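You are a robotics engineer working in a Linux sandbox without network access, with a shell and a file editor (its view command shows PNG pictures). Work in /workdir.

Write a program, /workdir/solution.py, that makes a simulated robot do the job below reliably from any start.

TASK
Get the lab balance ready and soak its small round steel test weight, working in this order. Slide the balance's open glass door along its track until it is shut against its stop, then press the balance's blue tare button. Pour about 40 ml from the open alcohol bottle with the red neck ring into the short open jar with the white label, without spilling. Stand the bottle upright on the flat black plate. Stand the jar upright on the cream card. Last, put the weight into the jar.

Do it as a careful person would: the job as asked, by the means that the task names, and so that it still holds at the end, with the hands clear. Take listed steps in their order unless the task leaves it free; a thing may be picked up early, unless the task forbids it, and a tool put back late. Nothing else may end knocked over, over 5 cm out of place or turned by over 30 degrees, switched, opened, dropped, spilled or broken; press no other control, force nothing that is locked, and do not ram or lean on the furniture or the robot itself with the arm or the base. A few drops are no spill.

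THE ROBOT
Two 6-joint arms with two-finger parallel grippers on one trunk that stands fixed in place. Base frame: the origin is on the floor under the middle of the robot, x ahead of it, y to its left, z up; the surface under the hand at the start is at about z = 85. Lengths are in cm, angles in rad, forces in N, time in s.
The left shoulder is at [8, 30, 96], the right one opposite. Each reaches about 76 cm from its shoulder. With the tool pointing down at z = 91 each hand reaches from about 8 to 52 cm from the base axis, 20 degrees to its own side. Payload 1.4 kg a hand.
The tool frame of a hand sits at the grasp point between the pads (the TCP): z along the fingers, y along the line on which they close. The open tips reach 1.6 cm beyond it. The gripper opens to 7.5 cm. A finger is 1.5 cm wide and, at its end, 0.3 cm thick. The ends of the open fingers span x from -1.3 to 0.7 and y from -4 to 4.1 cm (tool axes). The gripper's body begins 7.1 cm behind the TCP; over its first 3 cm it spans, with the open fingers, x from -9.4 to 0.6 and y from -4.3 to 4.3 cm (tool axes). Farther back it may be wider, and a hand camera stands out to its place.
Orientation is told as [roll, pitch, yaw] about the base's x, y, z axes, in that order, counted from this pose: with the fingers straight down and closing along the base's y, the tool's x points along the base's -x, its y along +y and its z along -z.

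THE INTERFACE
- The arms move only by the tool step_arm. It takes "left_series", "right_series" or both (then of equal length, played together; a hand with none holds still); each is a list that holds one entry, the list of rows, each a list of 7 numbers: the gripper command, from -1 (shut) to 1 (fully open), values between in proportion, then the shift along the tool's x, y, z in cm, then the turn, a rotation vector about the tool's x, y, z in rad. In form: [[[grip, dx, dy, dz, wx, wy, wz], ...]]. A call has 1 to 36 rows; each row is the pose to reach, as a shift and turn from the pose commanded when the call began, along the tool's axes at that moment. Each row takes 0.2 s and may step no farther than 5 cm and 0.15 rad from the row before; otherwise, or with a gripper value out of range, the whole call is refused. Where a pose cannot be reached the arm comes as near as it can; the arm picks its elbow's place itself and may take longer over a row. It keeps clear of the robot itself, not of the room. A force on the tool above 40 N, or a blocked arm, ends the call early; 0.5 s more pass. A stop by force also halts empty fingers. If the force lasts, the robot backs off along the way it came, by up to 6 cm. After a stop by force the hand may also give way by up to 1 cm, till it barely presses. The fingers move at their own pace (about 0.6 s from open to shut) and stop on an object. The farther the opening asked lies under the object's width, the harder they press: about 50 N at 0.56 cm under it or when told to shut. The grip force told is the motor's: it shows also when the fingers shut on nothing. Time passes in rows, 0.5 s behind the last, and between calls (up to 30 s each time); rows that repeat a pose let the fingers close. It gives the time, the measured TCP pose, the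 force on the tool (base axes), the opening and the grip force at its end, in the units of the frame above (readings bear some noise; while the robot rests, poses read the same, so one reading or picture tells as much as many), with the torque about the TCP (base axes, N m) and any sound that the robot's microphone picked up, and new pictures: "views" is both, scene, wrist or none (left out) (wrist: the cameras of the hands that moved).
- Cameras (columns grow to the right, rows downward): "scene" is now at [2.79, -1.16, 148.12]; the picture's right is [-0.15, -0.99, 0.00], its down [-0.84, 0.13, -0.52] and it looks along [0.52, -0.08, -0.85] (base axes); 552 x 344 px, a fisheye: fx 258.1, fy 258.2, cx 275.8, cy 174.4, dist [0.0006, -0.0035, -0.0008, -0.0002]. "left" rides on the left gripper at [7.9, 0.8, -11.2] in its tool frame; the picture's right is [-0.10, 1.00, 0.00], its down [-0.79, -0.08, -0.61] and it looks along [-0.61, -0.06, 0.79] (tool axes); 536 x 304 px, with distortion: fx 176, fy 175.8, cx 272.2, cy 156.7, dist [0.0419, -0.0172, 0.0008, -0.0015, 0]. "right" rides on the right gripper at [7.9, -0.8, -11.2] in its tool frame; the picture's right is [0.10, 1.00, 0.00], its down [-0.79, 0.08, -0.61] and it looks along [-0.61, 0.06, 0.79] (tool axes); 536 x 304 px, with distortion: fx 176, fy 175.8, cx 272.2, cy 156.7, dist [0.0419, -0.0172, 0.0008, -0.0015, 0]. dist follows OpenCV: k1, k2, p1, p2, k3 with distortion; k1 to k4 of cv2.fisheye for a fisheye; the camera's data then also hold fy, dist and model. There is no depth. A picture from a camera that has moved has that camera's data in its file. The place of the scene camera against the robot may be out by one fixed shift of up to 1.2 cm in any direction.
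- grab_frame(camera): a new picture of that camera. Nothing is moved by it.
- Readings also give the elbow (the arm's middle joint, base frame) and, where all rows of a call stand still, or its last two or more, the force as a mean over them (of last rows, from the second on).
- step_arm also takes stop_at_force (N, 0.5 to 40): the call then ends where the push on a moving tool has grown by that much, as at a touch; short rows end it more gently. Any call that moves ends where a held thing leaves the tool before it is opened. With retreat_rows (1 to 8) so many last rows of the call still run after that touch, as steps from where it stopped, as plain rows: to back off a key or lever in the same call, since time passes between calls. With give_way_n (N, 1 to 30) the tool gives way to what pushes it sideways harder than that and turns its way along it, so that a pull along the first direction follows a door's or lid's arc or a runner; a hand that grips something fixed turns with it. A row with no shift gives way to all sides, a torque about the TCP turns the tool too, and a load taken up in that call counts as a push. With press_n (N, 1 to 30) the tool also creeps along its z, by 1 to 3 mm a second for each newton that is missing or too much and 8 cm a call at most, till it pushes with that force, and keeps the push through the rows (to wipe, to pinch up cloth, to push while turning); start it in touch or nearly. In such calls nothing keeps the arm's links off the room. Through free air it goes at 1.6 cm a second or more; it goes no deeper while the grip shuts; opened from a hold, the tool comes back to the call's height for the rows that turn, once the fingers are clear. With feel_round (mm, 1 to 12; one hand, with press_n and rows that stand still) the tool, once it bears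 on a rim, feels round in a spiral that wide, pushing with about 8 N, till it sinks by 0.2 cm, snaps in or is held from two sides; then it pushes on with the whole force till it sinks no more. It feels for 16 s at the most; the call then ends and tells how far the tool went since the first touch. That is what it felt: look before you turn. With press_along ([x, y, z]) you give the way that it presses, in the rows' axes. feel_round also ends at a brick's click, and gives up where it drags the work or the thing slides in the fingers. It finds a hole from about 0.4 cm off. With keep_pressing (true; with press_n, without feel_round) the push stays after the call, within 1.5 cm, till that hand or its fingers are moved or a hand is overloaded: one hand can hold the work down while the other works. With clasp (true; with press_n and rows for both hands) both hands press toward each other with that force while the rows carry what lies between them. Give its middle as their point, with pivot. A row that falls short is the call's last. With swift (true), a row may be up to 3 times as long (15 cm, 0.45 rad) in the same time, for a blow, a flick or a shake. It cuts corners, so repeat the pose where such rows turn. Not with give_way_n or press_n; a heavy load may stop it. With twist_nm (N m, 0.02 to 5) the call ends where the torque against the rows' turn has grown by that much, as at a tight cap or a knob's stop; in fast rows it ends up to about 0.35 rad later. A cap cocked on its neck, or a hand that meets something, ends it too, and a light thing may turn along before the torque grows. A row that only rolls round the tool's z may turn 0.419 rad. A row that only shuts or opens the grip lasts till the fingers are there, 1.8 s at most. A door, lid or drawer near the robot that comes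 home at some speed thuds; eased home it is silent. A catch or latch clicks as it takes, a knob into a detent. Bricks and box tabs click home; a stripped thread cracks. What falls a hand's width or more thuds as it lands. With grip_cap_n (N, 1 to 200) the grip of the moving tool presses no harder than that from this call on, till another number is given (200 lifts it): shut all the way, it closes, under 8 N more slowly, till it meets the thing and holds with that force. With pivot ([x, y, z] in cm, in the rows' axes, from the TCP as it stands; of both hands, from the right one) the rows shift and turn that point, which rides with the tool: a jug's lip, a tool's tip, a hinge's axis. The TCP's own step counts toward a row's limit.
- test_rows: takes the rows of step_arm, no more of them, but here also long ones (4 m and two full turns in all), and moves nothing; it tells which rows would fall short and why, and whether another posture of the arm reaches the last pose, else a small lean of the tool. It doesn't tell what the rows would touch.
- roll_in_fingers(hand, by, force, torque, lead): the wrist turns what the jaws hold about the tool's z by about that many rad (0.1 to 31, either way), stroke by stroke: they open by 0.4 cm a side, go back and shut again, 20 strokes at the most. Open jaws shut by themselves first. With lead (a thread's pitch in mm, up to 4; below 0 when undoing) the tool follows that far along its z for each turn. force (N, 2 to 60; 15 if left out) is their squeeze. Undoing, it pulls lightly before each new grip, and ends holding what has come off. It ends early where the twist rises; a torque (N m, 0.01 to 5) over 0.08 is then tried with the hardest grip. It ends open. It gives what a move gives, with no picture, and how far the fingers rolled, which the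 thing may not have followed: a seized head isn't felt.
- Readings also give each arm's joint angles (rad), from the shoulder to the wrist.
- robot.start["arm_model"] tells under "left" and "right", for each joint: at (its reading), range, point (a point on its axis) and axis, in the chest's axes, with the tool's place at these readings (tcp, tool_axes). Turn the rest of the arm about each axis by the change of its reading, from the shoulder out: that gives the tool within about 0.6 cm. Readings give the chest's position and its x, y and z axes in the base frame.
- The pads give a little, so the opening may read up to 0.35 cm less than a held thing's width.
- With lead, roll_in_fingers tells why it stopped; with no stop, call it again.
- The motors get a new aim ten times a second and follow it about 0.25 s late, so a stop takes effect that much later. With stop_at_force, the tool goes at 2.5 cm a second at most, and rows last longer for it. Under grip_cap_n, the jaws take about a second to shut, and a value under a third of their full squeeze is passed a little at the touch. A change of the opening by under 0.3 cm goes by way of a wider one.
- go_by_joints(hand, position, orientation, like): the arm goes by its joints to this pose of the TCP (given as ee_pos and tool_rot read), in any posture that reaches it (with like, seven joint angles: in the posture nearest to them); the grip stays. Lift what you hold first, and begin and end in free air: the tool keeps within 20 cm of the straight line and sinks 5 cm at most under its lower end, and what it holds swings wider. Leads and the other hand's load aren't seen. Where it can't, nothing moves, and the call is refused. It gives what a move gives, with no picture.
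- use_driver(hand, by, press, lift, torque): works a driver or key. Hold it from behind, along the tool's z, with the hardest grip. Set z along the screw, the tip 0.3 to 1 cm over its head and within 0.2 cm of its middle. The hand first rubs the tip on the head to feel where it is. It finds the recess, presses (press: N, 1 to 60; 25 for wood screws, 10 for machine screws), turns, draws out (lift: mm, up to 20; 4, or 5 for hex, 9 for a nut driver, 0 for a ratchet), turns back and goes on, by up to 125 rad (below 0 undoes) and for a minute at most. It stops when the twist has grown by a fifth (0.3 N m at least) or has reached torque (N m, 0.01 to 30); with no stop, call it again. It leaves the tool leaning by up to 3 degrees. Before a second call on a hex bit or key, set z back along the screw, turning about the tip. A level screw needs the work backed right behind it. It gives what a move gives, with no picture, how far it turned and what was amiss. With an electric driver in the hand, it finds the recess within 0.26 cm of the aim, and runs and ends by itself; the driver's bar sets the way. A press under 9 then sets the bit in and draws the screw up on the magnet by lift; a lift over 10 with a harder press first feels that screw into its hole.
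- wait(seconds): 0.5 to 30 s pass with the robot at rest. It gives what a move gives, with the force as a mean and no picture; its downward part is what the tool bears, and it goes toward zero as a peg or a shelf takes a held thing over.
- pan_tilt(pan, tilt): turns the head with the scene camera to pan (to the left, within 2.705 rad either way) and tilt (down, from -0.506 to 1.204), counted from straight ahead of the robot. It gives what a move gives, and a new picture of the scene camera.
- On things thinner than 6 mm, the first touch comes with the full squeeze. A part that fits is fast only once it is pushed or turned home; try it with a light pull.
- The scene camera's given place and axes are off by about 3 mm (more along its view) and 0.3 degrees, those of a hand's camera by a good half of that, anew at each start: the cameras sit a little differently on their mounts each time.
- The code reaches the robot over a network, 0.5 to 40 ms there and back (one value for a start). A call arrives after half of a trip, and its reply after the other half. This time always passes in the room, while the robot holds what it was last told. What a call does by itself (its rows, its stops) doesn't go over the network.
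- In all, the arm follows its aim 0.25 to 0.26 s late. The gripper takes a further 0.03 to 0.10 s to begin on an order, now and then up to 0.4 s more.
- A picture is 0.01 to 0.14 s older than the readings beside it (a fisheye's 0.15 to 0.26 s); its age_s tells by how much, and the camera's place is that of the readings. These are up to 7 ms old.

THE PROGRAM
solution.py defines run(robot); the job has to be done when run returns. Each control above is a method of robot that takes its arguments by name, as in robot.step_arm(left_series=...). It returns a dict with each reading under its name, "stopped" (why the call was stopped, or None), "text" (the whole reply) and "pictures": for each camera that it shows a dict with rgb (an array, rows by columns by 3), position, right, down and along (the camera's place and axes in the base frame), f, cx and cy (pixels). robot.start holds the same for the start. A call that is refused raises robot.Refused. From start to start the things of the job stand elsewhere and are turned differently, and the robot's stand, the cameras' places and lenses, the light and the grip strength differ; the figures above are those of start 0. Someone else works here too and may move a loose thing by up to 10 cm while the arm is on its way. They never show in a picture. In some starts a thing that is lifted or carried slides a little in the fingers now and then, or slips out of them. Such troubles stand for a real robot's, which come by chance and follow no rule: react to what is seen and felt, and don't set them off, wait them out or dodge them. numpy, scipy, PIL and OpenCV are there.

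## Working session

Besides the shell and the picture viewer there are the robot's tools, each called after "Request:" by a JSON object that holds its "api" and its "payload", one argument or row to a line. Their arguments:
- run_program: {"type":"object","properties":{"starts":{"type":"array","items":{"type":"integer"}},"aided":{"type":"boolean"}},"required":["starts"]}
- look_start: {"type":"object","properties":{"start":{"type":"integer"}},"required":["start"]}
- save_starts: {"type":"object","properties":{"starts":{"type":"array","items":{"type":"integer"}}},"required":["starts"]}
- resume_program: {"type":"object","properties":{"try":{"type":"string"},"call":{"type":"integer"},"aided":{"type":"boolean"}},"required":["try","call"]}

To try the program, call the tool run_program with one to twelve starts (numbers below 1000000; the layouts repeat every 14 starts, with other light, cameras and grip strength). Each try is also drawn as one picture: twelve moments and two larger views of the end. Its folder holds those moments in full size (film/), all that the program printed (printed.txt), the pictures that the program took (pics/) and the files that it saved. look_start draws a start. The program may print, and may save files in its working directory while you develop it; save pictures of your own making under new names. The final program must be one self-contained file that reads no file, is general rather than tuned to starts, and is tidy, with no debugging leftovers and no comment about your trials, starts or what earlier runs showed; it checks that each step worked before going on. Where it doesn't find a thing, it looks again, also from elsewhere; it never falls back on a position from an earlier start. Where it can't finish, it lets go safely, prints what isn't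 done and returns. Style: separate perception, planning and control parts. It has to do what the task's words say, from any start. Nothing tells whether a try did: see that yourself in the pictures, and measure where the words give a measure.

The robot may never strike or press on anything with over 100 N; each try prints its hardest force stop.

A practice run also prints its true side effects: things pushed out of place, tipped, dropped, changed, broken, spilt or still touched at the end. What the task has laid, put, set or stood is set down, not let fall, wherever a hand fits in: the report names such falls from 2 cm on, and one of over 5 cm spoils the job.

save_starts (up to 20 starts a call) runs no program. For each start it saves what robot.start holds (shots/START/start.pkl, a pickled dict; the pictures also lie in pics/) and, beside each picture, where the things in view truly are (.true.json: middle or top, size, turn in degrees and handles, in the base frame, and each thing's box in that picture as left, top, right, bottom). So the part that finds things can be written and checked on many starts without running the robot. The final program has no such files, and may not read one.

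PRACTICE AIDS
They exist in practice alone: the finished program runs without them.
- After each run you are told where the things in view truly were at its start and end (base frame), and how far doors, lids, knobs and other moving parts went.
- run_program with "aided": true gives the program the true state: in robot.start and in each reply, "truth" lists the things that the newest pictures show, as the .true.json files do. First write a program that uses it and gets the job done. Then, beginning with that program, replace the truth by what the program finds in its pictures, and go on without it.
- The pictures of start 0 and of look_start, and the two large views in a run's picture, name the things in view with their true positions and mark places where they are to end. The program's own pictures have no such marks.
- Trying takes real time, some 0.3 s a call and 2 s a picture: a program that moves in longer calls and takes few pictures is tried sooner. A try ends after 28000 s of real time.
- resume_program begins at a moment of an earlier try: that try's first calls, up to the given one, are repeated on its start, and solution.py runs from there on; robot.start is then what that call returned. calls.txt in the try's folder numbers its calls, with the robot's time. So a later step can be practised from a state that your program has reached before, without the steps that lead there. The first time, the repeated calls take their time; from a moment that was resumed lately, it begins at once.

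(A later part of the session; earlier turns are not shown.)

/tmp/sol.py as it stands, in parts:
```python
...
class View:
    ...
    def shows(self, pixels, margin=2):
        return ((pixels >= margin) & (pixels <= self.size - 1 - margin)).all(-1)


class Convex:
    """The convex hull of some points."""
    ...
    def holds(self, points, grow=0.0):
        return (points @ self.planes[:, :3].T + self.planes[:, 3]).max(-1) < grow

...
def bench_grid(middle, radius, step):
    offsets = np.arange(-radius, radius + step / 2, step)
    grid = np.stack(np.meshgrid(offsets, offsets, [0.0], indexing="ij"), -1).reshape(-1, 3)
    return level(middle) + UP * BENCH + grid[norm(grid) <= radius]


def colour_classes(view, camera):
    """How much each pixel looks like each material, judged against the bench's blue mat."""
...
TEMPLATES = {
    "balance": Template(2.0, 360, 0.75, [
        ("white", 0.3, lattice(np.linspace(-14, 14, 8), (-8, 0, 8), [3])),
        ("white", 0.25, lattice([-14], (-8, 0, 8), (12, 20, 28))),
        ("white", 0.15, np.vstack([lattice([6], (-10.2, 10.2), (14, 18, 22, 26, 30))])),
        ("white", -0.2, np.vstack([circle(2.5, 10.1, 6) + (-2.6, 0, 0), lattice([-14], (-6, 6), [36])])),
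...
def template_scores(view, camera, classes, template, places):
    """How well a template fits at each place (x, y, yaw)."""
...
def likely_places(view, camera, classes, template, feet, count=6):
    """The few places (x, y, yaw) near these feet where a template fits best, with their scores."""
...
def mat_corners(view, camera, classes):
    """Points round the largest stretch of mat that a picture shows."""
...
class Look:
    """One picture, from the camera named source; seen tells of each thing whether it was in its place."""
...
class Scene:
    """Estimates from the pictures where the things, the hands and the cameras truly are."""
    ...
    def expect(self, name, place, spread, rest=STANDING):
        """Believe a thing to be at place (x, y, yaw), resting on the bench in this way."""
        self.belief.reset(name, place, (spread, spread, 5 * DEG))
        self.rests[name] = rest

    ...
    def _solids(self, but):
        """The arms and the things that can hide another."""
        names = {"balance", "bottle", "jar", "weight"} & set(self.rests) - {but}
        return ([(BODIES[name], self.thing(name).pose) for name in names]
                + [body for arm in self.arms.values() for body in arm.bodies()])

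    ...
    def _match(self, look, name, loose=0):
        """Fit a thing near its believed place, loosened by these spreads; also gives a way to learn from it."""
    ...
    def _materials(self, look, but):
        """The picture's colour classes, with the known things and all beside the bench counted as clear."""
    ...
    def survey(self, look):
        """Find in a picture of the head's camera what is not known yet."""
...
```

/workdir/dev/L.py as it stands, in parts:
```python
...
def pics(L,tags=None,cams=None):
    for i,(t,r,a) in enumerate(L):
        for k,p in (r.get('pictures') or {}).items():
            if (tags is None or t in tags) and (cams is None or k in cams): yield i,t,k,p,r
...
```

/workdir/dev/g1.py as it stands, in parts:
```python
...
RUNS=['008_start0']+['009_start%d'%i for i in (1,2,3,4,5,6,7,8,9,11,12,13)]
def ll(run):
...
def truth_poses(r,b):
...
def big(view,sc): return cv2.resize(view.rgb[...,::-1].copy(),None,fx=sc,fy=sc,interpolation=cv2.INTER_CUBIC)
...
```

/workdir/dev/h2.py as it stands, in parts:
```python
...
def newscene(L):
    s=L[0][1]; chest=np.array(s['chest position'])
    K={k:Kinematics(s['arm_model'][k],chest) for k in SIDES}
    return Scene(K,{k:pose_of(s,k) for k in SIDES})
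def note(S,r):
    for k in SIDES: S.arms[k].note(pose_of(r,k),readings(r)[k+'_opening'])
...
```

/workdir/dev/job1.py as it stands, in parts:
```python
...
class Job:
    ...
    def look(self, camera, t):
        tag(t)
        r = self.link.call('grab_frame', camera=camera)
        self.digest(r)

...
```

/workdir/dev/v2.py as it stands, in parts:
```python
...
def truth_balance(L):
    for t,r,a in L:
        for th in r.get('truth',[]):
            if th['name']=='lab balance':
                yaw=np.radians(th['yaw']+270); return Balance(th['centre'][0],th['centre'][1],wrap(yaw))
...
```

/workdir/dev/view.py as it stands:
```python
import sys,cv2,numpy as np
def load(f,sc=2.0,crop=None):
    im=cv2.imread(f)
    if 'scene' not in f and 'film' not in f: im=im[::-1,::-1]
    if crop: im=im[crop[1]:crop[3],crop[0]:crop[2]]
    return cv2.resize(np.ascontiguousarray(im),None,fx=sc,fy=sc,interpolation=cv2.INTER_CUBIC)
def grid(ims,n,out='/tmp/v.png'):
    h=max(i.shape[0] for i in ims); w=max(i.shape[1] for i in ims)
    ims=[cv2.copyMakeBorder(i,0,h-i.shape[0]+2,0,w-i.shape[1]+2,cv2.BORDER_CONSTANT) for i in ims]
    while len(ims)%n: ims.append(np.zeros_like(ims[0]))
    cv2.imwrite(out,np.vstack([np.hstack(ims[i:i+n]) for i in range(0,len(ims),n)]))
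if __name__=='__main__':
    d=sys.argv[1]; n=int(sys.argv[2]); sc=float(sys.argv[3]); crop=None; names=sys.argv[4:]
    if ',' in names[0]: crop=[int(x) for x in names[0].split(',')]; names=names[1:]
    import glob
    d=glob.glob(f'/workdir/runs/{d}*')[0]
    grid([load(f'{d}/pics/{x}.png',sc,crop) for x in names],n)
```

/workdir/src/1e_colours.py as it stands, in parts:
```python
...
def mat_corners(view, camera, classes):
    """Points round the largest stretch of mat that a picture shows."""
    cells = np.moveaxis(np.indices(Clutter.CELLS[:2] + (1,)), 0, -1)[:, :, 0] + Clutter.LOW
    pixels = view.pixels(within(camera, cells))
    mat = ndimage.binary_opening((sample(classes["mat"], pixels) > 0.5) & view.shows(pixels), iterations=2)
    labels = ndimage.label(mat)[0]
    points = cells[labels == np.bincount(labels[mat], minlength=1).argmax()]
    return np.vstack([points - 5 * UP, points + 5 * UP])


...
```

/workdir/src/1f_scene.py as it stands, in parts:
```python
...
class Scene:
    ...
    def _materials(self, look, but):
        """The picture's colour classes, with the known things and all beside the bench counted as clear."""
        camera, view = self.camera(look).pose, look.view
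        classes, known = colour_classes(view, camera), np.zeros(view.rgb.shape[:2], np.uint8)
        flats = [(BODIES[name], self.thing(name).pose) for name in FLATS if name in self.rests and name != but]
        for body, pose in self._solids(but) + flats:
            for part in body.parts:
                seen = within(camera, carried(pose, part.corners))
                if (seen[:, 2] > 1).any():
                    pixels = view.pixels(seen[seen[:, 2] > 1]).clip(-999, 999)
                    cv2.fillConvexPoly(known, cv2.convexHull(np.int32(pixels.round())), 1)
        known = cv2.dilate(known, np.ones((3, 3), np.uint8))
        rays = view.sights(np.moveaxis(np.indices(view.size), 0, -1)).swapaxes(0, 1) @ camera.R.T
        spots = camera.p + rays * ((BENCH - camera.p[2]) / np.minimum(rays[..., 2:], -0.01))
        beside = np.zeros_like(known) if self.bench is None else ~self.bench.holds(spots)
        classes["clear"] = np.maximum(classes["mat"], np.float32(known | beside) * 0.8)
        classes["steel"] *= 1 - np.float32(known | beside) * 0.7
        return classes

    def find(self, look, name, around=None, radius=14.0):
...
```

```bash
cd /workdir; cat dev/job1.py dev/logwrap.py dev/L.py; ls dev runs
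```

```text
NAMES={'bottle':'alcohol bottle','jar':'nozzle tip jar','beaker':'lab beaker','weight':'test weight','plate':'black shim plate','card':'lot card'}

class Job:
    def __init__(self, robot):
        self.link = Link(robot)
        chest = np.array(robot.start["chest position"])
        kinematics = {side: Kinematics(robot.start["arm_model"][side], chest) for side in SIDES}
        self.arms = {side: Arm(self.link, side, kinematics[side]) for side in SIDES}
        self.world = World()
        self.planner = Planner(self.world, kinematics)
        self.T = {}

    def look(self, camera, t):
        tag(t)
        r = self.link.call('grab_frame', camera=camera)
        self.digest(r)

    def digest(self, r):
        for t in r.get('truth', []):
            self.T[t['name']] = t
        held = [a.hold.name for a in self.arms.values() if a.hold]
        for k, n in NAMES.items():
            if n in self.T and k not in held:
                new = np.r_[self.T[n]['centre'][:2], 85. if k in FLATS else self.T[n]['foot_top_z'][0]]
                if k == 'plate': new[2] = 85.3
                if k in self.world.places and norm(new - self.world.places[k]) > 0.3: say('  MOVED', k, self.world.places[k], new, TAG[0])
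                self.world.places[k] = new
        if 'lab balance side door' in self.T:
            d = self.T['lab balance side door']; a = np.array(d['axis'][:2]); ang = np.arctan2(-a[1], -a[0])
            F = compass(ang); S = np.cross(UP, F)
            o = np.array(d['handles'][0]) + F * (7.8 - (10.8 - d['now'])) - S * 11.89
            self.world.balance = Balance(o[0], o[1], ang, d['now'])

    def travel(self, arm, goal, skip=()):
        path = self.planner.route(arm.side, arm.pose, goal, arm.opening, arm.hold, skip)
        ok = arm.follow(path, 8.0 if arm.hold else 18.0, 0.45 if arm.hold else 0.7)
        say('  travel', ok, TAG[0], arm.pose.p - goal.p, rotvec(arm.pose.R @ goal.R.T) / DEG, 'n', len(path.p), 'zmax', path.p[:, 2].max())

    def park(self, arm):
        goal = self.planner.parked(arm.side)
        tag('park')
        if norm(arm.pose.p - goal.p) > 3:
            self.travel(arm, goal)

    def choose(self, side):
        t = TAG[0]
        for s, arm in self.arms.items():
            if s != side: self.park(arm)
        return self.arms[side]

    def clear(self):
        for arm in self.arms.values():
            up = Pose(level(arm.pose.p) + UP * 97.5, arm.pose.R)
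            back = Pose(level(arm.pose.p) + [-10, 0, 101], aim(0, 28 * DEG))
            arm.move(up, back, speed=18.0)
            arm.follow(self.planner.sweep(arm.side, arm.pose, self.planner.parked(arm.side)), 18.0)
        tag('survey0'); self.look('scene', 'survey0')
        for pan, tilt in ((0.45, 0.85), (-0.35, 0.85), (0.05, 0.85)):
            tag('survey'); self.digest(self.link.call('pan_tilt', pan=pan, tilt=tilt))

    def door(self):
        plan = self.planner.door(); b = self.world.balance
        arm = self.choose(plan.side); R = plan.R
        along, out = b.axes[:, 0], b.axes[:, 1]
        say('DOOR', plan.side, plan.score, bearing(R[:, 2]) / DEG, b.yaw / DEG, np.arccos(-R[2, 2]) / DEG)
        grip = Pose(b.knob() - R @ KNOB_IN_HAND, R)
        tag('door'); self.travel(arm, shifted(grip, 6 * out)); arm.set_opening(DOOR_OPENING)
        self.look(arm.side, 'knob6')
        arm.move(shifted(grip, 3 * out), speed=6.0); say(arm.settle(shifted(grip, 3 * out)))
        self.look(arm.side, 'knob3')
        arm.move(grip, speed=4.0); say(arm.settle(grip, tries=2))
        self.look(arm.side, 'knob0')
        end = Pose(b.knob(0) - R @ KNOB_IN_HAND + 0.6 * along, R)
        tag('slide')
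        arm.move(shifted(end, -2.0 * along), speed=5.0)
        self.look(arm.side, 'knobmid'); say('  mid', (arm.pose.p - end.p) @ b.axes, self.world.balance.gap, self.link.readings[arm.side + '_ft_force'])
        for f in (1.0, 3.0):
            arm.move(end, speed=1.0, force=f * along, fresh=True)
            self.look(arm.side, 'knobend'); say('  push', f, (arm.pose.p - end.p) @ b.axes, rotvec(arm.pose.R @ R.T) / DEG, self.world.balance.gap, np.array(self.link.readings[arm.side + '_ft_force']) @ b.axes, self.world.balance.origin - b.origin)
        arm.move(shifted(end, -0.6 * along), speed=2.0, force=np.zeros(3), fresh=True)
        self.look(arm.side, 'knobfree'); say('  free', (arm.pose.p - end.p) @ b.axes, self.world.balance.gap)
        arm.move(shifted(end, 6 * out - 0.6 * along), speed=6.0)
        self.look(arm.side, 'knobaway'); self.look('scene', 'doorshut'); say('  gap', self.world.balance.gap)

    def tare(self):
        plan = self.planner.button(); b = self.world.balance
        arm = self.choose(plan.side); R = plan.R
        say('TARE', plan.side, plan.score, bearing(R[:, 2]) / DEG, np.arccos(-R[2, 2]) / DEG, np.arcsin(R[2, 1]) / DEG)
        n = b.axes @ Balance.PANEL_NORMAL
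        touch = Pose(b.place(Balance.BUTTON) - R @ FINGERTIP, R)
        tag('tare'); arm.set_opening(3.0); self.travel(arm, shifted(touch, 4 * n))
        self.look(arm.side, 'button4')
        arm.move(shifted(touch, 1.8 * n), speed=5.0); arm.settle(shifted(touch, 1.8 * n))
        self.look(arm.side, 'button2'); arm.set_opening(0.0)
        self.look(arm.side, 'button2shut')
        for f in (0.5, 3.0):
            arm.move(shifted(touch, -0.2 * n), speed=2.0, force=-f * n, fresh=True)
            self.look(arm.side, 'press'); d = arm.pose.p - touch.p
            say('  press', f, 'depth', d @ n, 'off', (d - n * (d @ n)) @ b.axes, np.array(self.link.readings[arm.side + '_ft_force']) @ n, self.T.get('lab balance tare button'))
        arm.move(shifted(touch, 0.3 * n), speed=2.0, force=np.zeros(3), fresh=True)
        arm.move(shifted(touch, 4 * n), speed=6.0)
        self.look(arm.side, 'pressed')

    def pick(self, name, uses):
        for attempt in range(3):
            self.look('scene', 'before ' + name)
            foot = self.world.places[name].copy()
            g = self.planner.take(name, uses); arm = self.choose(g.side)
            say('PICK', name, g.side, g.score, bearing(g.pose.R[:, 2]) / DEG, np.arccos(-g.pose.R[2, 2]) / DEG)
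            tag('to ' + name); arm.set_opening(g.opening); self.travel(arm, g.near); arm.settle(g.near, 0.3, 1)
            self.look(arm.side, name + ' near'); self.look('scene', name + ' near')
            if norm(self.world.places[name] - foot) > 0.3: continue
            mid = Pose((g.near.p + g.pose.p) / 2, g.pose.R)
            arm.move(mid, speed=6.0); arm.settle(mid, 0.2, 1)
            self.look(arm.side, name + ' mid')
            if norm(self.world.places[name] - foot) > 0.3:
                arm.move(g.near, speed=6.0); continue
            arm.move(g.pose, speed=5.0); say('  left', arm.settle(g.pose))
            self.look(arm.side, name + ' at')
            before = arm.pose
            arm.set_opening(0.0)
            self.look(arm.side, name + ' shut')
            say('  opening', arm.opening, 'hand moved', arm.pose.p - before.p, rotvec(arm.pose.R @ before.R.T) / DEG, self.T[NAMES[name]]['tilt'])
            if arm.opening < 0.5:
                arm.set_opening(g.opening); arm.move(g.near, speed=6.0); continue
            hold = Hold.of(name, foot, arm.pose)
            arm.hold = hold._replace(foot=hold.foot * [1, 0, 1]); del self.world.places[name]
            up = shifted(arm.pose, 2 * UP)
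            arm.move(up, speed=4.0, force=UP * LOADS[name]); say('  lifted', arm.pose.p - up.p, rotvec(arm.pose.R @ up.R.T) / DEG)
            arm.settle(up, 0.3, 2)
            self.look(arm.side, name + ' held'); self.compare(arm)
            return arm
        raise Failed('pick')

    def compare(self, arm):
        t = self.T[NAMES[arm.hold.name]]; h = arm.hold
        c = arm.pose.p + arm.pose.R @ (h.foot + h.axis * SHAPES[h.name].height / 2)
        say('   true-read', np.array(t['centre']) - c, 'tilt', t['tilt'], np.arccos((arm.pose.R @ h.axis)[2]) / DEG, 'open', arm.opening, 't', self.link.readings['time'])

    def put(self, arm, on):
        name = arm.hold.name
        for attempt in range(3):
            self.look('scene', 'before ' + on)
            foot = self.world.places[on].copy()
            plan = self.planner.placing(arm.side, arm.hold, foot)
            tag('to ' + on); self.travel(arm, plan.above); arm.settle(plan.above, 0.25, 2)
            self.look(arm.side, 'above ' + on); self.look('scene', 'above ' + on); self.compare(arm)
            if norm(self.world.places[on] - foot) < 0.3: break
        arm.move(shifted(plan.pose, 0.5 * UP), speed=3.0)
        arm.move(shifted(plan.pose, -0.4 * UP), speed=2.0, force=np.zeros(3))
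        self.look(arm.side, 'down ' + on); self.compare(arm); say('  down', arm.pose.p - plan.pose.p, self.T[NAMES[name]]['foot_top_z'])
        before = arm.pose
        arm.set_opening(OPEN); arm.hold = None; self.world.places[name] = foot
        self.look(arm.side, 'released ' + on); say('  hand moved', arm.pose.p - before.p, rotvec(arm.pose.R @ before.R.T) / DEG)
        arm.move(plan.away, speed=5.0, fresh=True)
        self.look(arm.side, 'left ' + on)

    def pour(self, arm):
        for attempt in range(3):
            self.look('scene', 'before pour')
            jar = self.world.places['jar'].copy()
            plan = self.planner.pour(arm.side, arm.hold, jar)
            say('POUR', plan.score, bearing(plan.R[:, 2]) / DEG, bearing(plan.way) / DEG, plan.lift)
            tag('to pour'); self.travel(arm, plan.pose(jar, 0.0)); arm.settle(plan.pose(jar, 0.0), 0.3, 2)
            self.look(arm.side, 'tilt0'); self.look('scene', 'tilt0'); self.compare(arm)
            if norm(self.world.places['jar'] - jar) < 0.3: break
        now = 0
        for t in (20, 35, 50, 60, 72, 78, 84):
            tag('tilt%d' % t)
            path = plan.pose(jar, np.linspace(now, t, 12) * DEG); path.p[0], path.R[0] = arm.pose
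            arm.follow(path, 5.0, 0.35); goal = at(path, -1)
            e = arm.pose.p - goal.p
            if t <= 72: arm.settle(goal, 0.2, 2)
            self.look(arm.side, 'tilt%d' % t); say('  tilt', t, e, arm.pose.p - goal.p, rotvec(arm.pose.R @ goal.R.T) / DEG); self.compare(arm); now = t
        for k in range(2):
            self.link.call('wait', seconds=2.5); self.look(arm.side, 'hold%d' % k)
        self.look('scene', 'hold')
        for t in (65, 35, 0):
            tag('back%d' % t)
            path = plan.pose(jar + UP * (0.0 if t == 0 else 0.4), np.linspace(now, t, 12) * DEG); path.p[0], path.R[0] = arm.pose
            arm.follow(path, 6.0, 0.5, force=UP * 1.2); goal = at(path, -1); now = t
            self.look(arm.side, 'back%d' % t); say('  back', t, arm.pose.p - goal.p); self.compare(arm)

    def soak(self, arm):
        for attempt in range(3):
            self.look('scene', 'before dip')
            jar = self.world.places['jar'].copy()
            plan = self.planner.dipping(arm.side, arm.hold, jar)
            tag('to dip'); self.travel(arm, plan.above); arm.settle(plan.above, 0.15, 3)
            self.look(arm.side, 'above jar'); self.look('scene', 'above jar'); self.compare(arm)
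            if norm(self.world.places['jar'] - jar) < 0.3: break
        for d in (1.2, 3.5, 5.5):
            goal = shifted(plan.above, -d * UP)
            arm.move(goal, speed=3.0); arm.settle(goal, 0.15, 1)
            self.look(arm.side, 'dip%.0f' % d); say('  dip', d, arm.pose.p - goal.p, self.T['test weight']['foot_top_z']); self.compare(arm)
        arm.relax()
        before = arm.pose
        arm.move(shifted(before, 0.8 * UP), speed=3.0); arm.set_opening(arm.opening + 0.6); arm.hold = None
        self.look(arm.side, 'dropped'); say('  hand moved', arm.pose.p - before.p)
        arm.move(shifted(before, 5 * UP), speed=4.0)
        self.look(arm.side, 'out')
        self.world.places.pop('weight', None)

    def run(self):
        P, W = self.planner, self.world
        self.clear()
        self.door()
        self.tare()
        arm = self.pick('bottle', [lambda s, h: P.placing(s, h, W.places['plate']), lambda s, h: P.pour(s, h, W.places['jar'])])
        self.pour(arm)
        self.put(arm, 'plate')
        arm = self.pick('jar', [lambda s, h: P.placing(s, h, W.places['card'])])
        self.put(arm, 'card')
        arm = self.pick('weight', [lambda s, h: P.dipping(s, h, W.places['jar'])])
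        self.soak(arm)
        for arm in self.arms.values(): self.park(arm)
        self.look('scene', 'end')


def run(robot):
    Job(robot).run()


# ---- dev logging
import pickle as _pickle, traceback as _tb, time as _time
LOG = []
TAG = ['']
def tag(t):
    TAG[0] = t
def say(*a):
    print(*[np.round(x, 2) if isinstance(x, (np.ndarray, float)) else x for x in a])
_call = Link.call
def _logged(self, tool, **arguments):
    reply = _call(self, tool, **arguments)
    LOG.append((TAG[0], _pack(reply), {'tool': tool, 'args': arguments}))
    extra = [l for l in reply.get('text', '').split('\n') if l and not l.startswith(('left', 'right', 'time', 'chest', 'head pan', 'truth', 'taken'))]
    if extra or reply.get('stopped'): print('   [%d %s]' % (len(LOG), TAG[0]), reply.get('stopped'), [e[:200] for e in extra])
    return reply
def _pack(reply):
    r = dict(reply)
    r['pictures'] = {k: dict(p, rgb=None, png=cv2.imencode('.png', p['rgb'])[1]) for k, p in (reply.get('pictures') or {}).items()}
    return r
Link.call = _logged
_run = run
def run(robot):
    LOG.clear(); LOG.append(('start', _pack(robot.start), None)); t = _time.process_time()
    try:
        _run(robot)
    except Exception:
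        print(_tb.format_exc())
    finally:
        print('calls', len(LOG) - 1, 'cpu %.1f' % (_time.process_time() - t))
        _pickle.dump(LOG, open('log.pkl', 'wb'))
import sys,glob,pickle,cv2,numpy as np
from view import grid
def loadlog(n):
    d=glob.glob(f'/workdir/runs/{n}*')[0]
    L=pickle.load(open(d+'/log.pkl','rb'))
    last=None
    for i,(t,r,a) in enumerate(L):
        if 'left_ee_pos' in r: last=r
        r['_readings']=last if last is not r else None
        for p in (r.get('pictures') or {}).values():
            if p.get('rgb') is None: p['rgb']=cv2.imdecode(p['png'],1)
    return L
def pics(L,tags=None,cams=None):
    for i,(t,r,a) in enumerate(L):
        for k,p in (r.get('pictures') or {}).items():
            if (tags is None or t in tags) and (cams is None or k in cams): yield i,t,k,p,r
def img(p,k,sc=1.0,crop=None,label=None):
    im=p['rgb'][...,::-1]
    if k!='scene': im=im[::-1,::-1]
    if crop: im=im[crop[1]:crop[3],crop[0]:crop[2]]
    im=cv2.resize(np.ascontiguousarray(im),None,fx=sc,fy=sc,interpolation=cv2.INTER_CUBIC)
    if label: cv2.putText(im,label,(4,14),0,.5,(0,255,255),1,cv2.LINE_AA)
    return im
if __name__=='__main__':
    runs=sys.argv[1].split(','); n=int(sys.argv[2]); sc=float(sys.argv[3]); rest=sys.argv[4:]; crop=None; cams=('left','right')
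    if rest[0][0].isdigit(): crop=[int(x) for x in rest[0].split(',')]; rest=rest[1:]
    if rest[0]=='scene': cams=('scene',); rest=rest[1:]
    ims=[]
    for run in runs:
        L=loadlog(run); ims+=[img(p,k,sc,crop,f'{run} {i} {t}') for i,t,k,p,r in pics(L,rest,cams)]
    grid(ims,n)
dev:
L.py
core.py
data.py
e1.py
e2.py
e3.py
e4.py
e5.py
g1.py
g10.py
g11.py
g2.py
g3.py
g4.py
g5.py
g6.py
g7.py
g8.py
g9.py
h1.py
h2.py
job1.py
lib.py
logwrap.py
lv.py
ov.py
t1.py
t2.py
t3.py
t4.py
t5.py
t6.py
t7.py
t8.py
t9.py
v1.py
v2.py
view.py

runs:
002_start1
003_start0
004_start0
005_start0
006_start0
007_start12
008_start0
009_start1
009_start11
009_start12
009_start13
009_start2
009_start3
009_start4
009_start5
009_start6
009_start7
009_start8
009_start9
```

View /workdir/start0/pics/000_scene.png

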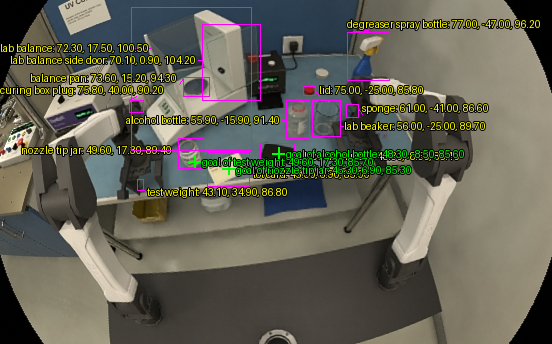

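```bash
cd /workdir/dev; cat > h3.py <<'EOF'
from h2 import *
L=ll(RUNS[0]); b=truth_balance(L); S=newscene(L)
i,t,k,p,r=list(pics(L,['survey']))[2]; note(S,r); look=Look(k,p)
camera=S.camera(look).pose
cl=colour_classes(look.view,camera)
corners=mat_corners(look.view,camera,cl); print(corners.shape,corners.min(0),corners.max(0))
S.bench=Convex(corners); print(S.bench.corners)
template=TEMPLATES['balance']
feet=bench_grid(np.array([35.0,0,0]),80,template.step); feet=feet[S.bench.holds(feet,2.5)]; print(len(feet), b.origin,b.yaw)
m=S._materials(look,'balance')
c=likely_places(look.view,camera,m,template,feet); print(c)
S.expect('balance',c[0][0],1.1); mm=S._match(look,'balance')[0]; print(mm.quality,mm.shown)
for s,pose in S._solids('balance'): print(s.middle,pose.p)
EOF
python3 h3.py
```

```text
(4714, 3) [ 42. -55.  80.] [100.  18.  90.]
[[ 42. -53.  80.]
 [ 42.  -2.  80.]
 [ 44. -55.  80.]
 [ 49.  12.  80.]
 [ 51.  14.  80.]
 [ 59.  18.  80.]
 [ 62.  15.  80.]
 [ 98. -55.  80.]
 [100. -53.  80.]
 [100. -27.  80.]
 [ 42. -53.  90.]
 [ 42.  -2.  90.]
 [ 44. -55.  90.]
 [ 49.  12.  90.]
 [ 51.  14.  90.]
 [ 59.  18.  90.]
 [ 62.  15.  90.]
 [ 98. -55.  90.]
 [100. -53.  90.]
 [100. -27.  90.]]
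910 [72.3 17.5 85. ] 2.094395102393195
[(array([63.67, 15.33,  2.15]), np.float32(0.68721604)), (array([ 42.33, -56.  ,   0.37]), np.float32(0.59625506)), (array([65.67, 10.67,  2.15]), np.float32(0.6272266)), (array([ 61.67, -52.  ,   0.79]), np.float32(0.5741371)), (array([ 67.  , -48.  ,   0.99]), np.float32(0.563354)), (array([47.  ,  2.67,  5.03]), np.float32(0.59644306))]
0.42993240559282453 1.0
[ -4.5   0.  -10.2] [ 18.1   50.87 100.7 ]
[  8.67  34.65 122.27] [0. 0. 0.]
[ -4.5   0.  -10.2] [ 18.01 -50.62 100.73]
[  8.67 -34.62 122.32] [0. 0. 0.]
```

```bash
cd /workdir/dev; cat > h4.py <<'EOF'
from h2 import *
ims=[]
for run in (RUNS[0],RUNS[3],RUNS[7],RUNS[12]):
    L=ll(run); b=truth_balance(L); S=newscene(L)
    i,t,k,p,r=list(pics(L,['survey']))[2 if run!=RUNS[12] else 1]; note(S,r); look=Look(k,p)
    camera=S.camera(look).pose
    cl=colour_classes(look.view,camera)
    ims.append(big(look.view,1.4)); ims.append(cv2.resize(np.uint8(np.dstack([cl['mat']]*3)*255),None,fx=1.4,fy=1.4))
grid(ims,2)
EOF
python3 h4.py
```

```text
(no output)
```

View /tmp/v.png

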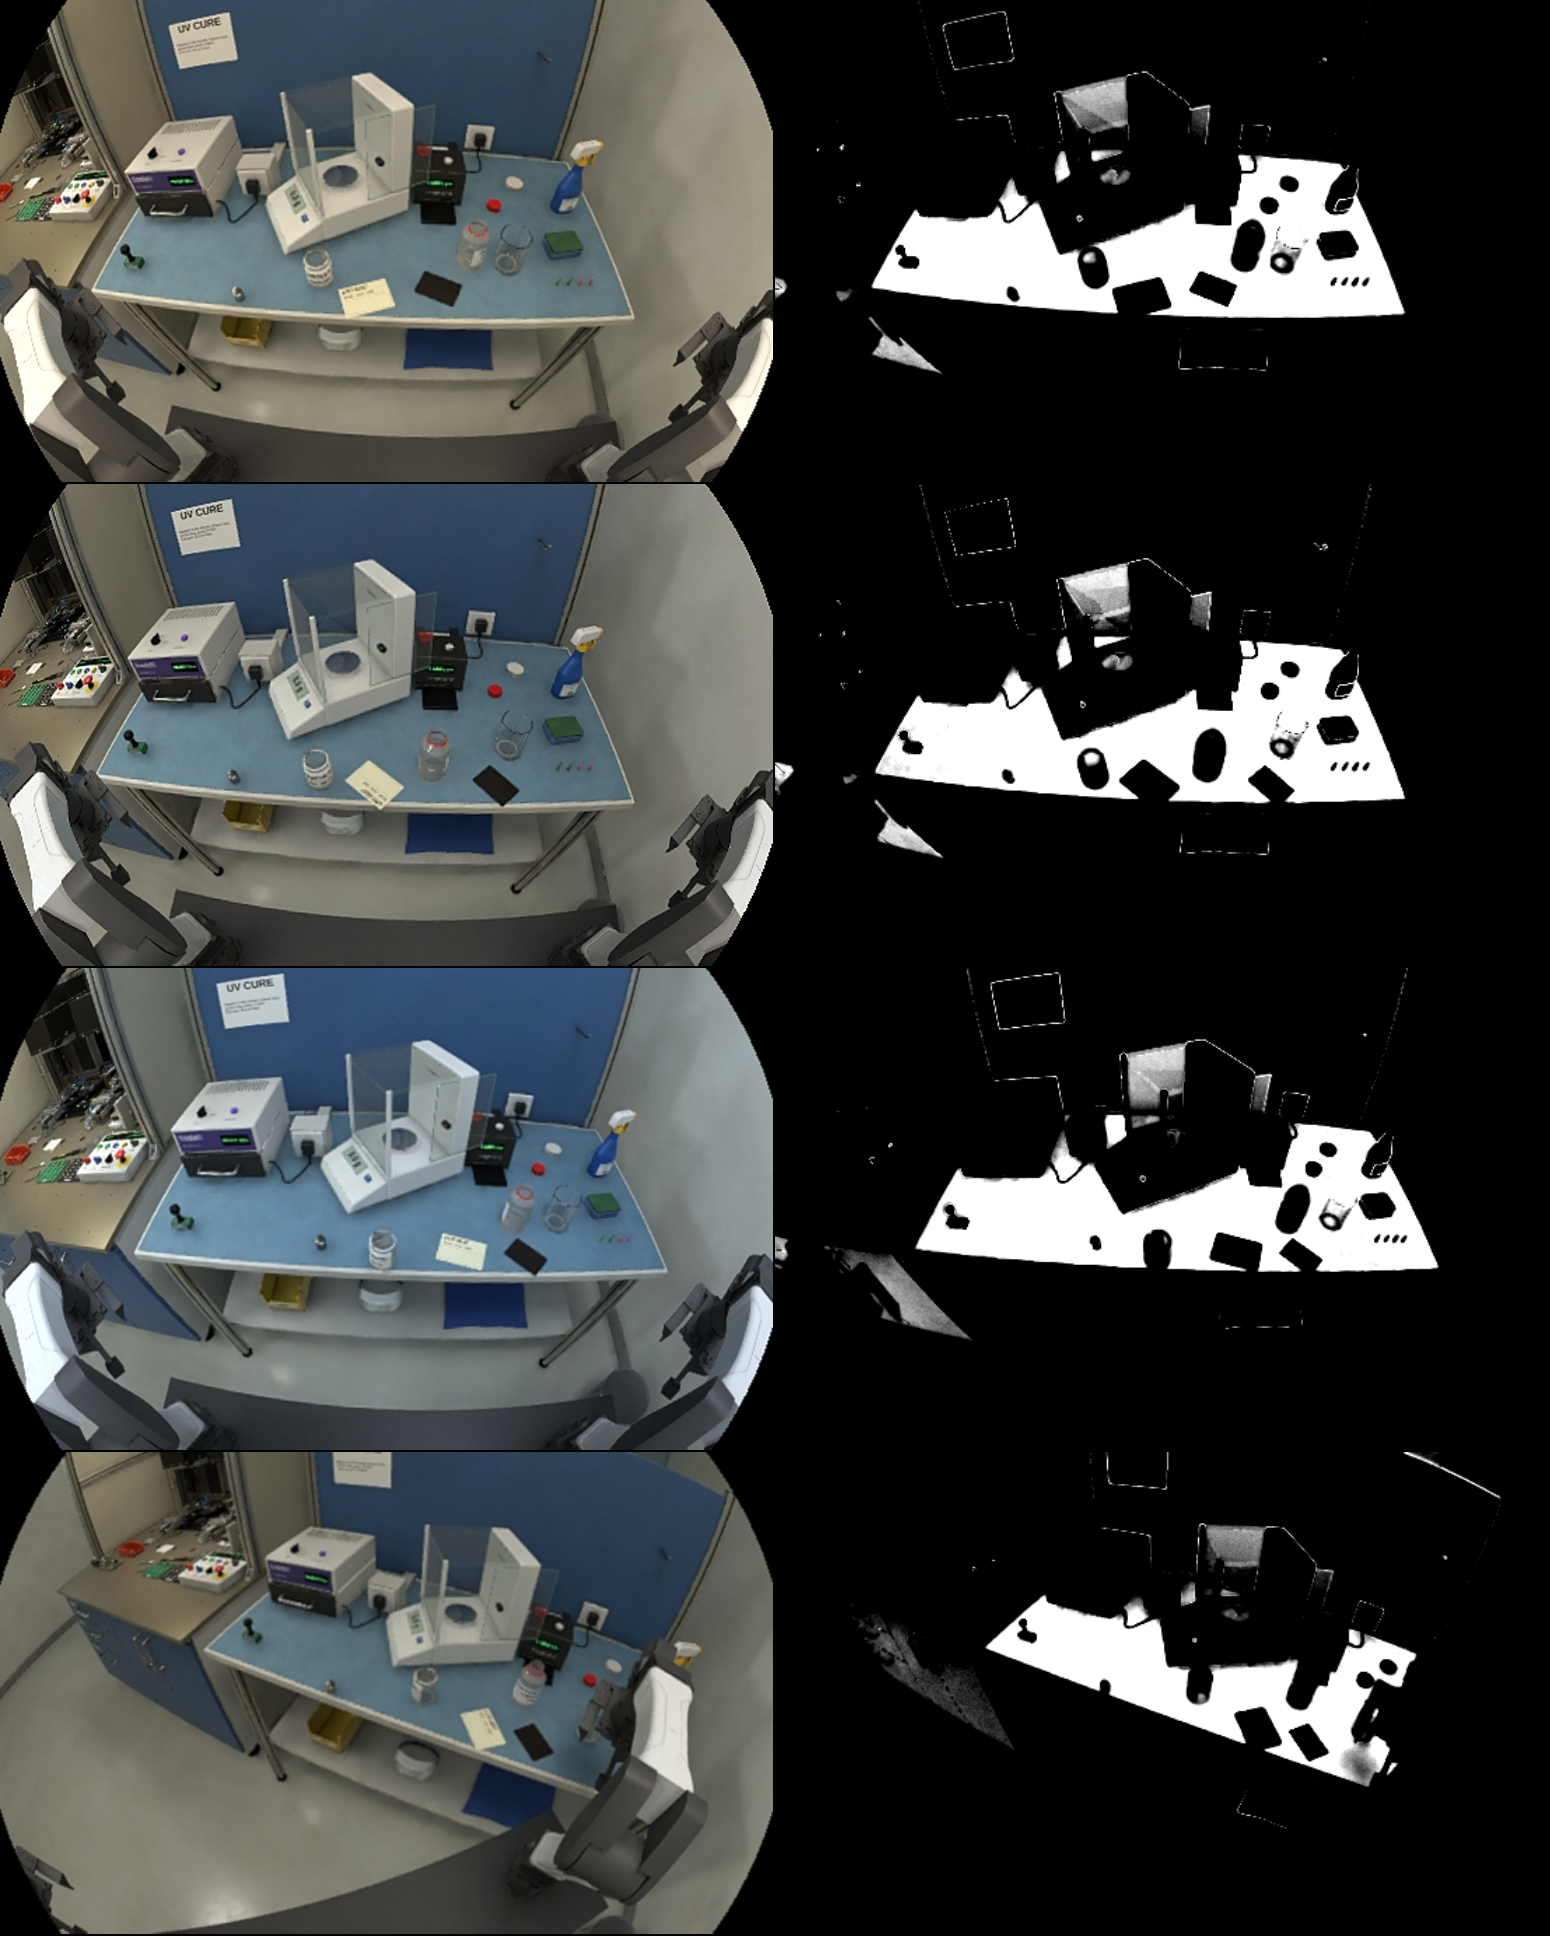

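```bash
cd /workdir; python3 - <<'EOF'
p='src/1e_colours.py'; s=open(p).read()
s=s.replace('''    """Points round the largest stretch of mat that a picture shows."""''','''    """Points round the large stretches of mat that a picture shows."""''')
s=s.replace('''    points = cells[labels == np.bincount(labels[mat], minlength=1).argmax()]
''','''    sizes = np.bincount(labels[mat], minlength=1)
    points = cells[sizes[labels] >= 0.25 * sizes.max()]
''')
open(p,'w').write(s)
EOF
cd dev; (python3 h2.py 1 > /tmp/o1 2>&1 &) ; python3 h2.py 0; sleep 5; cat /tmp/o1
```

```text
0 bal 0.1 car 0.3 pla 0.4 bot 0.4 jar MISS bea 0.6 wei 0.1 gap 10.8 yaw 0.54 [] 9s
      bal 0.3 car 0.3 pla 0.3 bot 0.3 jar MISS bea 0.4 wei 0.3 {'plate': True, 'bottle': True, 'beaker': True} 0.6s [-0.31  0.06 -0.01  1.69 -1.3   2.68]
2 bal 0.5 car 0.4 pla 0.6 bot 0.7 jar 0.8 bea 0.2 wei 0.6 gap 10.8 yaw 0.20 [] 6s
      bal 0.4 car 0.4 pla 0.5 bot 0.4 jar 0.6 bea 0.5 wei 0.5 {'plate': True, 'bottle': True, 'balance': True, 'beaker': True, 'knob': True} 0.6s [-0.12 -0.11 -0.02 -2.15 -0.01 -0.26]
4 bal 0.7 car 0.5 pla 0.6 bot 0.6 jar 0.7 bea 0.2 wei 0.7 gap 10.8 yaw -0.17 [] 7s
      bal 0.4 car 0.1 pla 0.3 bot 0.1 jar 0.4 bea 0.3 wei 0.4 {'plate': True, 'bottle': True, 'beaker': True} 0.6s [-0.27  0.16  0.    0.88 -2.4   3.9 ]
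6 bal 0.8 car 0.8 pla 0.8 bot 0.7 jar MISS bea 0.4 wei 0.9 gap 10.8 yaw -0.14 [] 13s
      bal 0.4 car 0.4 pla 0.4 bot 0.4 jar MISS bea 0.3 wei 0.6 {'bottle': True, 'plate': True, 'balance': True, 'beaker': True, 'knob': True} 0.7s [ 0.01  0.16 -0.    1.36  2.96  2.42]
8 bal 1.4 car 1.3 pla 1.3 bot 1.5 jar 1.8 bea 1.0 wei 1.3 gap 10.8 yaw 0.13 [] 12s
      bal 0.6 car 0.5 pla 0.5 bot 0.6 jar 0.7 bea 0.3 wei 0.4 {'plate': True, 'bottle': True, 'beaker': True} 0.7s [-0.07  0.08 -0.   -1.84  0.21 -0.64]
11 bal 0.2 car 0.3 pla 0.2 bot 0.1 jar MISS bea 0.5 wei 0.3 gap 10.8 yaw 0.18 [] 10s
      bal 0.2 car 0.1 pla 0.2 bot 0.1 jar MISS bea 0.3 wei 0.1 {'plate': True, 'bottle': True, 'beaker': True} 0.7s [-0.11  0.09 -0.02  1.52 -1.39 -0.38]
13 bal 1.8 car 1.2 pla 1.2 bot 0.8 jar MISS bea 21.6 wei 1.6 gap 11.0 yaw -1.69 [] 13s
      bal 2.1 car 1.2 pla 1.1 bot 0.6 jar MISS bea 21.5 wei 1.7 {'plate': True, 'card': True, 'bottle': True, 'balance': True, 'beaker': True} 0.8s [ 0.01  0.2   0.02  2.01 -1.24 -0.64]
1 bal 0.4 car 0.5 pla 0.5 bot 0.3 jar 1.2 bea 0.5 wei 0.4 gap 10.8 yaw 0.24 [] 10s
      bal 0.4 car 0.5 pla 0.5 bot 0.2 jar 0.5 bea 0.5 wei 0.5 {'bottle': True, 'jar': True, 'balance': True, 'beaker': True, 'knob': True} 0.7s [ 0.09 -0.13 -0.03 -2.31  1.43  0.05]
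3 bal 0.6 car 0.8 pla 1.0 bot 1.0 jar 0.8 bea 0.9 wei 0.7 gap 10.7 yaw 0.28 [] 7s
      bal 0.3 car 0.4 pla 0.4 bot 0.4 jar 0.4 bea 0.4 wei 0.3 {'card': True, 'bottle': True, 'plate': True, 'balance': True, 'beaker': True, 'knob': True} 0.5s [-0.29  0.17 -0.02  2.05 -1.79  1.39]
5 bal 0.5 car 0.5 pla 0.5 bot 0.4 jar 0.6 bea 0.6 wei 0.4 gap 10.8 yaw -0.01 [] 11s
      bal 0.3 car 0.3 pla 0.3 bot 0.3 jar 0.3 bea 0.3 wei 0.3 {'plate': True, 'bottle': True, 'card': True, 'balance': True, 'beaker': False, 'knob': True} 0.8s [-0.   -0.04 -0.02  0.88  1.35 -2.62]
7 bal 0.7 car 0.5 pla 0.4 bot 0.5 jar 0.4 bea 0.8 wei 0.6 gap 10.8 yaw 0.41 [] 13s
      bal 0.2 car 0.1 pla 0.1 bot 0.1 jar 0.3 bea 0.3 wei 0.1 {'plate': True, 'card': True, 'bottle': True, 'balance': True, 'beaker': True, 'knob': True} 0.8s [ 0.13 -0.06 -0.02  2.59  1.2  -1.1 ]
9 bal 0.6 car 0.6 pla 0.4 bot 0.6 jar 0.7 bea 0.9 wei 0.6 gap 10.8 yaw -0.08 [] 11s
      bal 0.1 car 0.2 pla 0.2 bot 0.2 jar 0.3 bea 0.3 wei 0.4 {'plate': True, 'bottle': True, 'beaker': True} 0.8s [-0.15  0.11  0.   -0.22 -0.64  4.02]
12 bal 0.5 car 0.6 pla 0.5 bot 0.6 jar MISS bea 0.8 wei 0.8 gap 10.8 yaw -0.26 [] 8s
      bal 0.3 car 0.4 pla 0.3 bot 0.3 jar MISS bea 0.4 wei 0.6 {'bottle': True, 'balance': True, 'beaker': False, 'knob': True} 0.8s [-0.15 -0.03 -0.   -2.63 -1.24 -2.18]
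```

View /tmp/v.png

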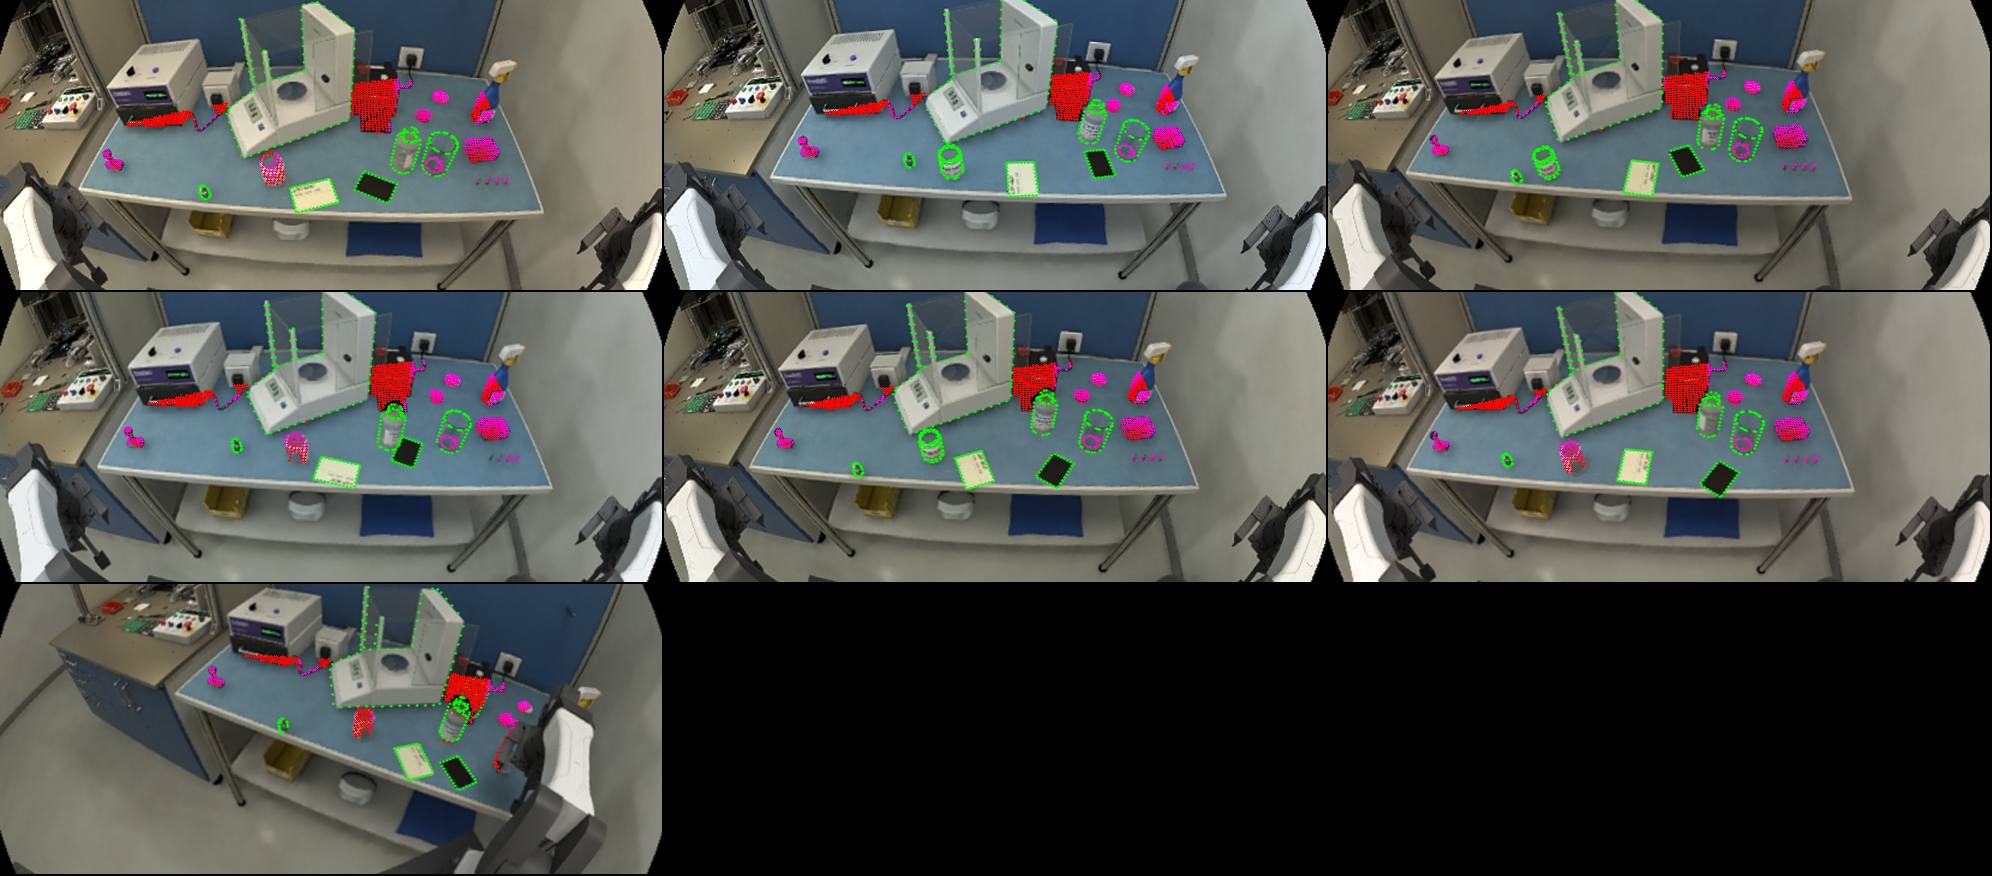

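```bash
cd /workdir/dev; cat > h3.py <<'EOF'
from h2 import *
import sol
_lp=sol.likely_places
def lp(view,camera,classes,template,feet,count=6):
    c=_lp(view,camera,classes,template,feet,count)
    if template is TEMPLATES['jar']:
        print('  cands',[(np.round(a[:2]-T['jar'].p[:2],1).tolist(),round(float(s),2)) for a,s in c[:3]])
        for m,w,P in template.marks:
            print('     ',m,w,template_scores(view,camera,classes,template._replace(marks=[(m,1,P)]),np.array([c[0][0],np.r_[T['jar'].p[:2],0]])))
    return c
sol.likely_places=lp
_m=Scene._match
def m(self,look,name,loose=0):
    r=_m(self,look,name,loose)
    if name=='jar': print('   match',r[0].quality,r[0].shown)
    return r
Scene._match=m
for run in [RUNS[i] for i in (0,6,10,11,12)]:
    L=ll(run); b=truth_balance(L); S=newscene(L); T={}
    for i,t,k,p,r in pics(L,['start','survey0','survey']): T.update(truth_poses(r,b))
    i,t,k,p,r=list(pics(L,['survey']))[2]; note(S,r); look=Look(k,p); print(run); S.survey(look)
EOF
python3 h3.py
```

```text
008_start0
  cands [([31.8, -15.7], 1.07), ([35.8, -15.7], 1.07), ([38.5, -13.3], 1.07)]
      white 0.35 [1.   0.82]
      grey 0.4 [1.   0.99]
      clear 0.4 [0.8 1. ]
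      red -0.3 [0. 0.]
   match 0.0 0.0
   match 0.0 0.0
   match 0.0 0.0
   match 0.0 0.0
   match 0.0 0.0
   match 0.0 0.0
009_start6
  cands [([33.1, -16.3], 1.07), ([38.4, -16.8], 1.07), ([41.1, -16.0], 1.07)]
      white 0.35 [1.   0.67]
      grey 0.4 [1.   0.61]
      clear 0.4 [0.8 1. ]
      red -0.3 [0. 0.]
   match 0.0 0.0
   match 0.0 0.0
   match 0.0 0.0
   match 0.0 0.0
   match 0.0 0.0
   match 0.0 0.0
009_start11
  cands [([36.8, -18.1], 1.07), ([40.0, -17.3], 1.07), ([43.2, -15.7], 1.07)]
      white 0.35 [1.   0.58]
      grey 0.4 [1.   0.84]
      clear 0.4 [0.8 1. ]
      red -0.3 [0. 0.]
   match 0.0 0.0
   match 0.0 0.0
   match 0.0 0.0
   match 0.0 0.0
   match 0.0 0.0
   match 0.0 0.0
009_start12
  cands [([34.8, -23.4], 1.07), ([42.0, -24.4], 1.07), ([45.2, -23.1], 1.07)]
      white 0.35 [1.   0.52]
      grey 0.4 [1.  0.9]
      clear 0.4 [0.8 1. ]
      red -0.3 [0. 0.]
   match 0.0 0.0
   match 0.0 0.0
   match 0.0 0.0
   match 0.0 0.0
   match 0.0 0.0
   match 0.0 0.0
009_start13
  cands [([11.1, -31.1], 1.07), ([15.1, -35.6], 1.07), ([18.0, -38.8], 1.07)]
      white 0.35 [1.   0.21]
      grey 0.4 [1.   0.71]
      clear 0.4 [0.8 1. ]
      red -0.3 [0. 0.]
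   match 0.0 0.0
   match 0.0 0.0
   match 0.0 0.0
   match 0.0 0.0
   match 0.0 0.0
   match 0.4057474017957365 1.0
```

```bash
cd /workdir; python3 - <<'EOF'
p='src/1f_scene.py'; s=open(p).read()
s=s.replace('''        classes["clear"] = np.maximum(classes["mat"], np.float32(known | beside) * 0.8)
        classes["steel"] *= 1 - np.float32(known | beside) * 0.7
        return classes
''','''        explained = np.float32(known | beside)
        for material in ("white", "grey", "steel", "glint"):
            classes[material] *= 1 - 0.5 * explained
        return dict(classes, clear=np.maximum(classes["mat"], 0.8 * explained))
''')
open(p,'w').write(s)
EOF
cd dev; (python3 h2.py 1 > /tmp/o1 2>&1 &) ; python3 h2.py 0 | grep -v '^   '; sleep 5; grep -v '^   ' /tmp/o1; python3 L.py 008_start0,009_start1,009_start2,009_start3,009_start4,009_start5,009_start6,009_start7,009_start8,009_start9,009_start11,009_start12,009_start13 7 1.6 180,20,350,290 'bottle near' 'left plate'
```

```text
0 bal 0.1 car 0.3 pla 0.4 bot 0.4 jar 0.4 bea 0.5 wei 0.1 gap 10.8 yaw 0.54 [] 16s
2 bal 0.5 car 0.4 pla 0.5 bot 0.6 jar 0.7 bea 0.2 wei 0.5 gap 10.8 yaw 0.18 [] 11s
4 bal 0.6 car 0.5 pla 0.5 bot 0.5 jar 0.6 bea 0.1 wei 0.6 gap 10.8 yaw -0.14 [] 7s
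6 bal 0.8 car 0.8 pla 0.8 bot 0.7 jar 1.3 bea 0.4 wei 0.9 gap 10.8 yaw -0.14 [] 5s
8 bal 1.3 car 1.3 pla 1.2 bot 1.4 jar 1.7 bea 1.0 wei 1.3 gap 10.8 yaw 0.13 [] 10s
11 bal 0.3 car 0.3 pla 0.2 bot 0.2 jar 0.1 bea 0.5 wei 0.3 gap 10.8 yaw 0.20 [] 11s
13 bal 1.8 car 1.2 pla 1.2 bot 0.8 jar 0.8 bea MISS wei 1.6 gap 11.0 yaw -1.73 [] 19s
1 bal 0.4 car 0.5 pla 0.5 bot 0.3 jar 1.2 bea 0.5 wei 0.4 gap 10.8 yaw 0.24 [] 15s
3 bal 0.6 car 0.8 pla 1.0 bot 1.0 jar 0.8 bea 0.9 wei 0.7 gap 10.7 yaw 0.28 [] 12s
5 bal 0.5 car 0.5 pla 0.5 bot 0.4 jar 0.6 bea 0.7 wei 0.4 gap 10.8 yaw -0.04 [] 7s
7 bal 0.9 car 0.7 pla 0.6 bot 0.7 jar 0.5 bea 1.1 wei 0.8 gap 10.8 yaw 0.15 [] 10s
9 bal 0.6 car 0.6 pla 0.5 bot 0.6 jar 0.8 bea 0.9 wei 0.6 gap 10.8 yaw -0.07 [] 10s
12 bal 0.5 car 0.6 pla 0.5 bot 0.6 jar 0.9 bea 0.8 wei 0.8 gap 10.8 yaw -0.26 [] 8s
```

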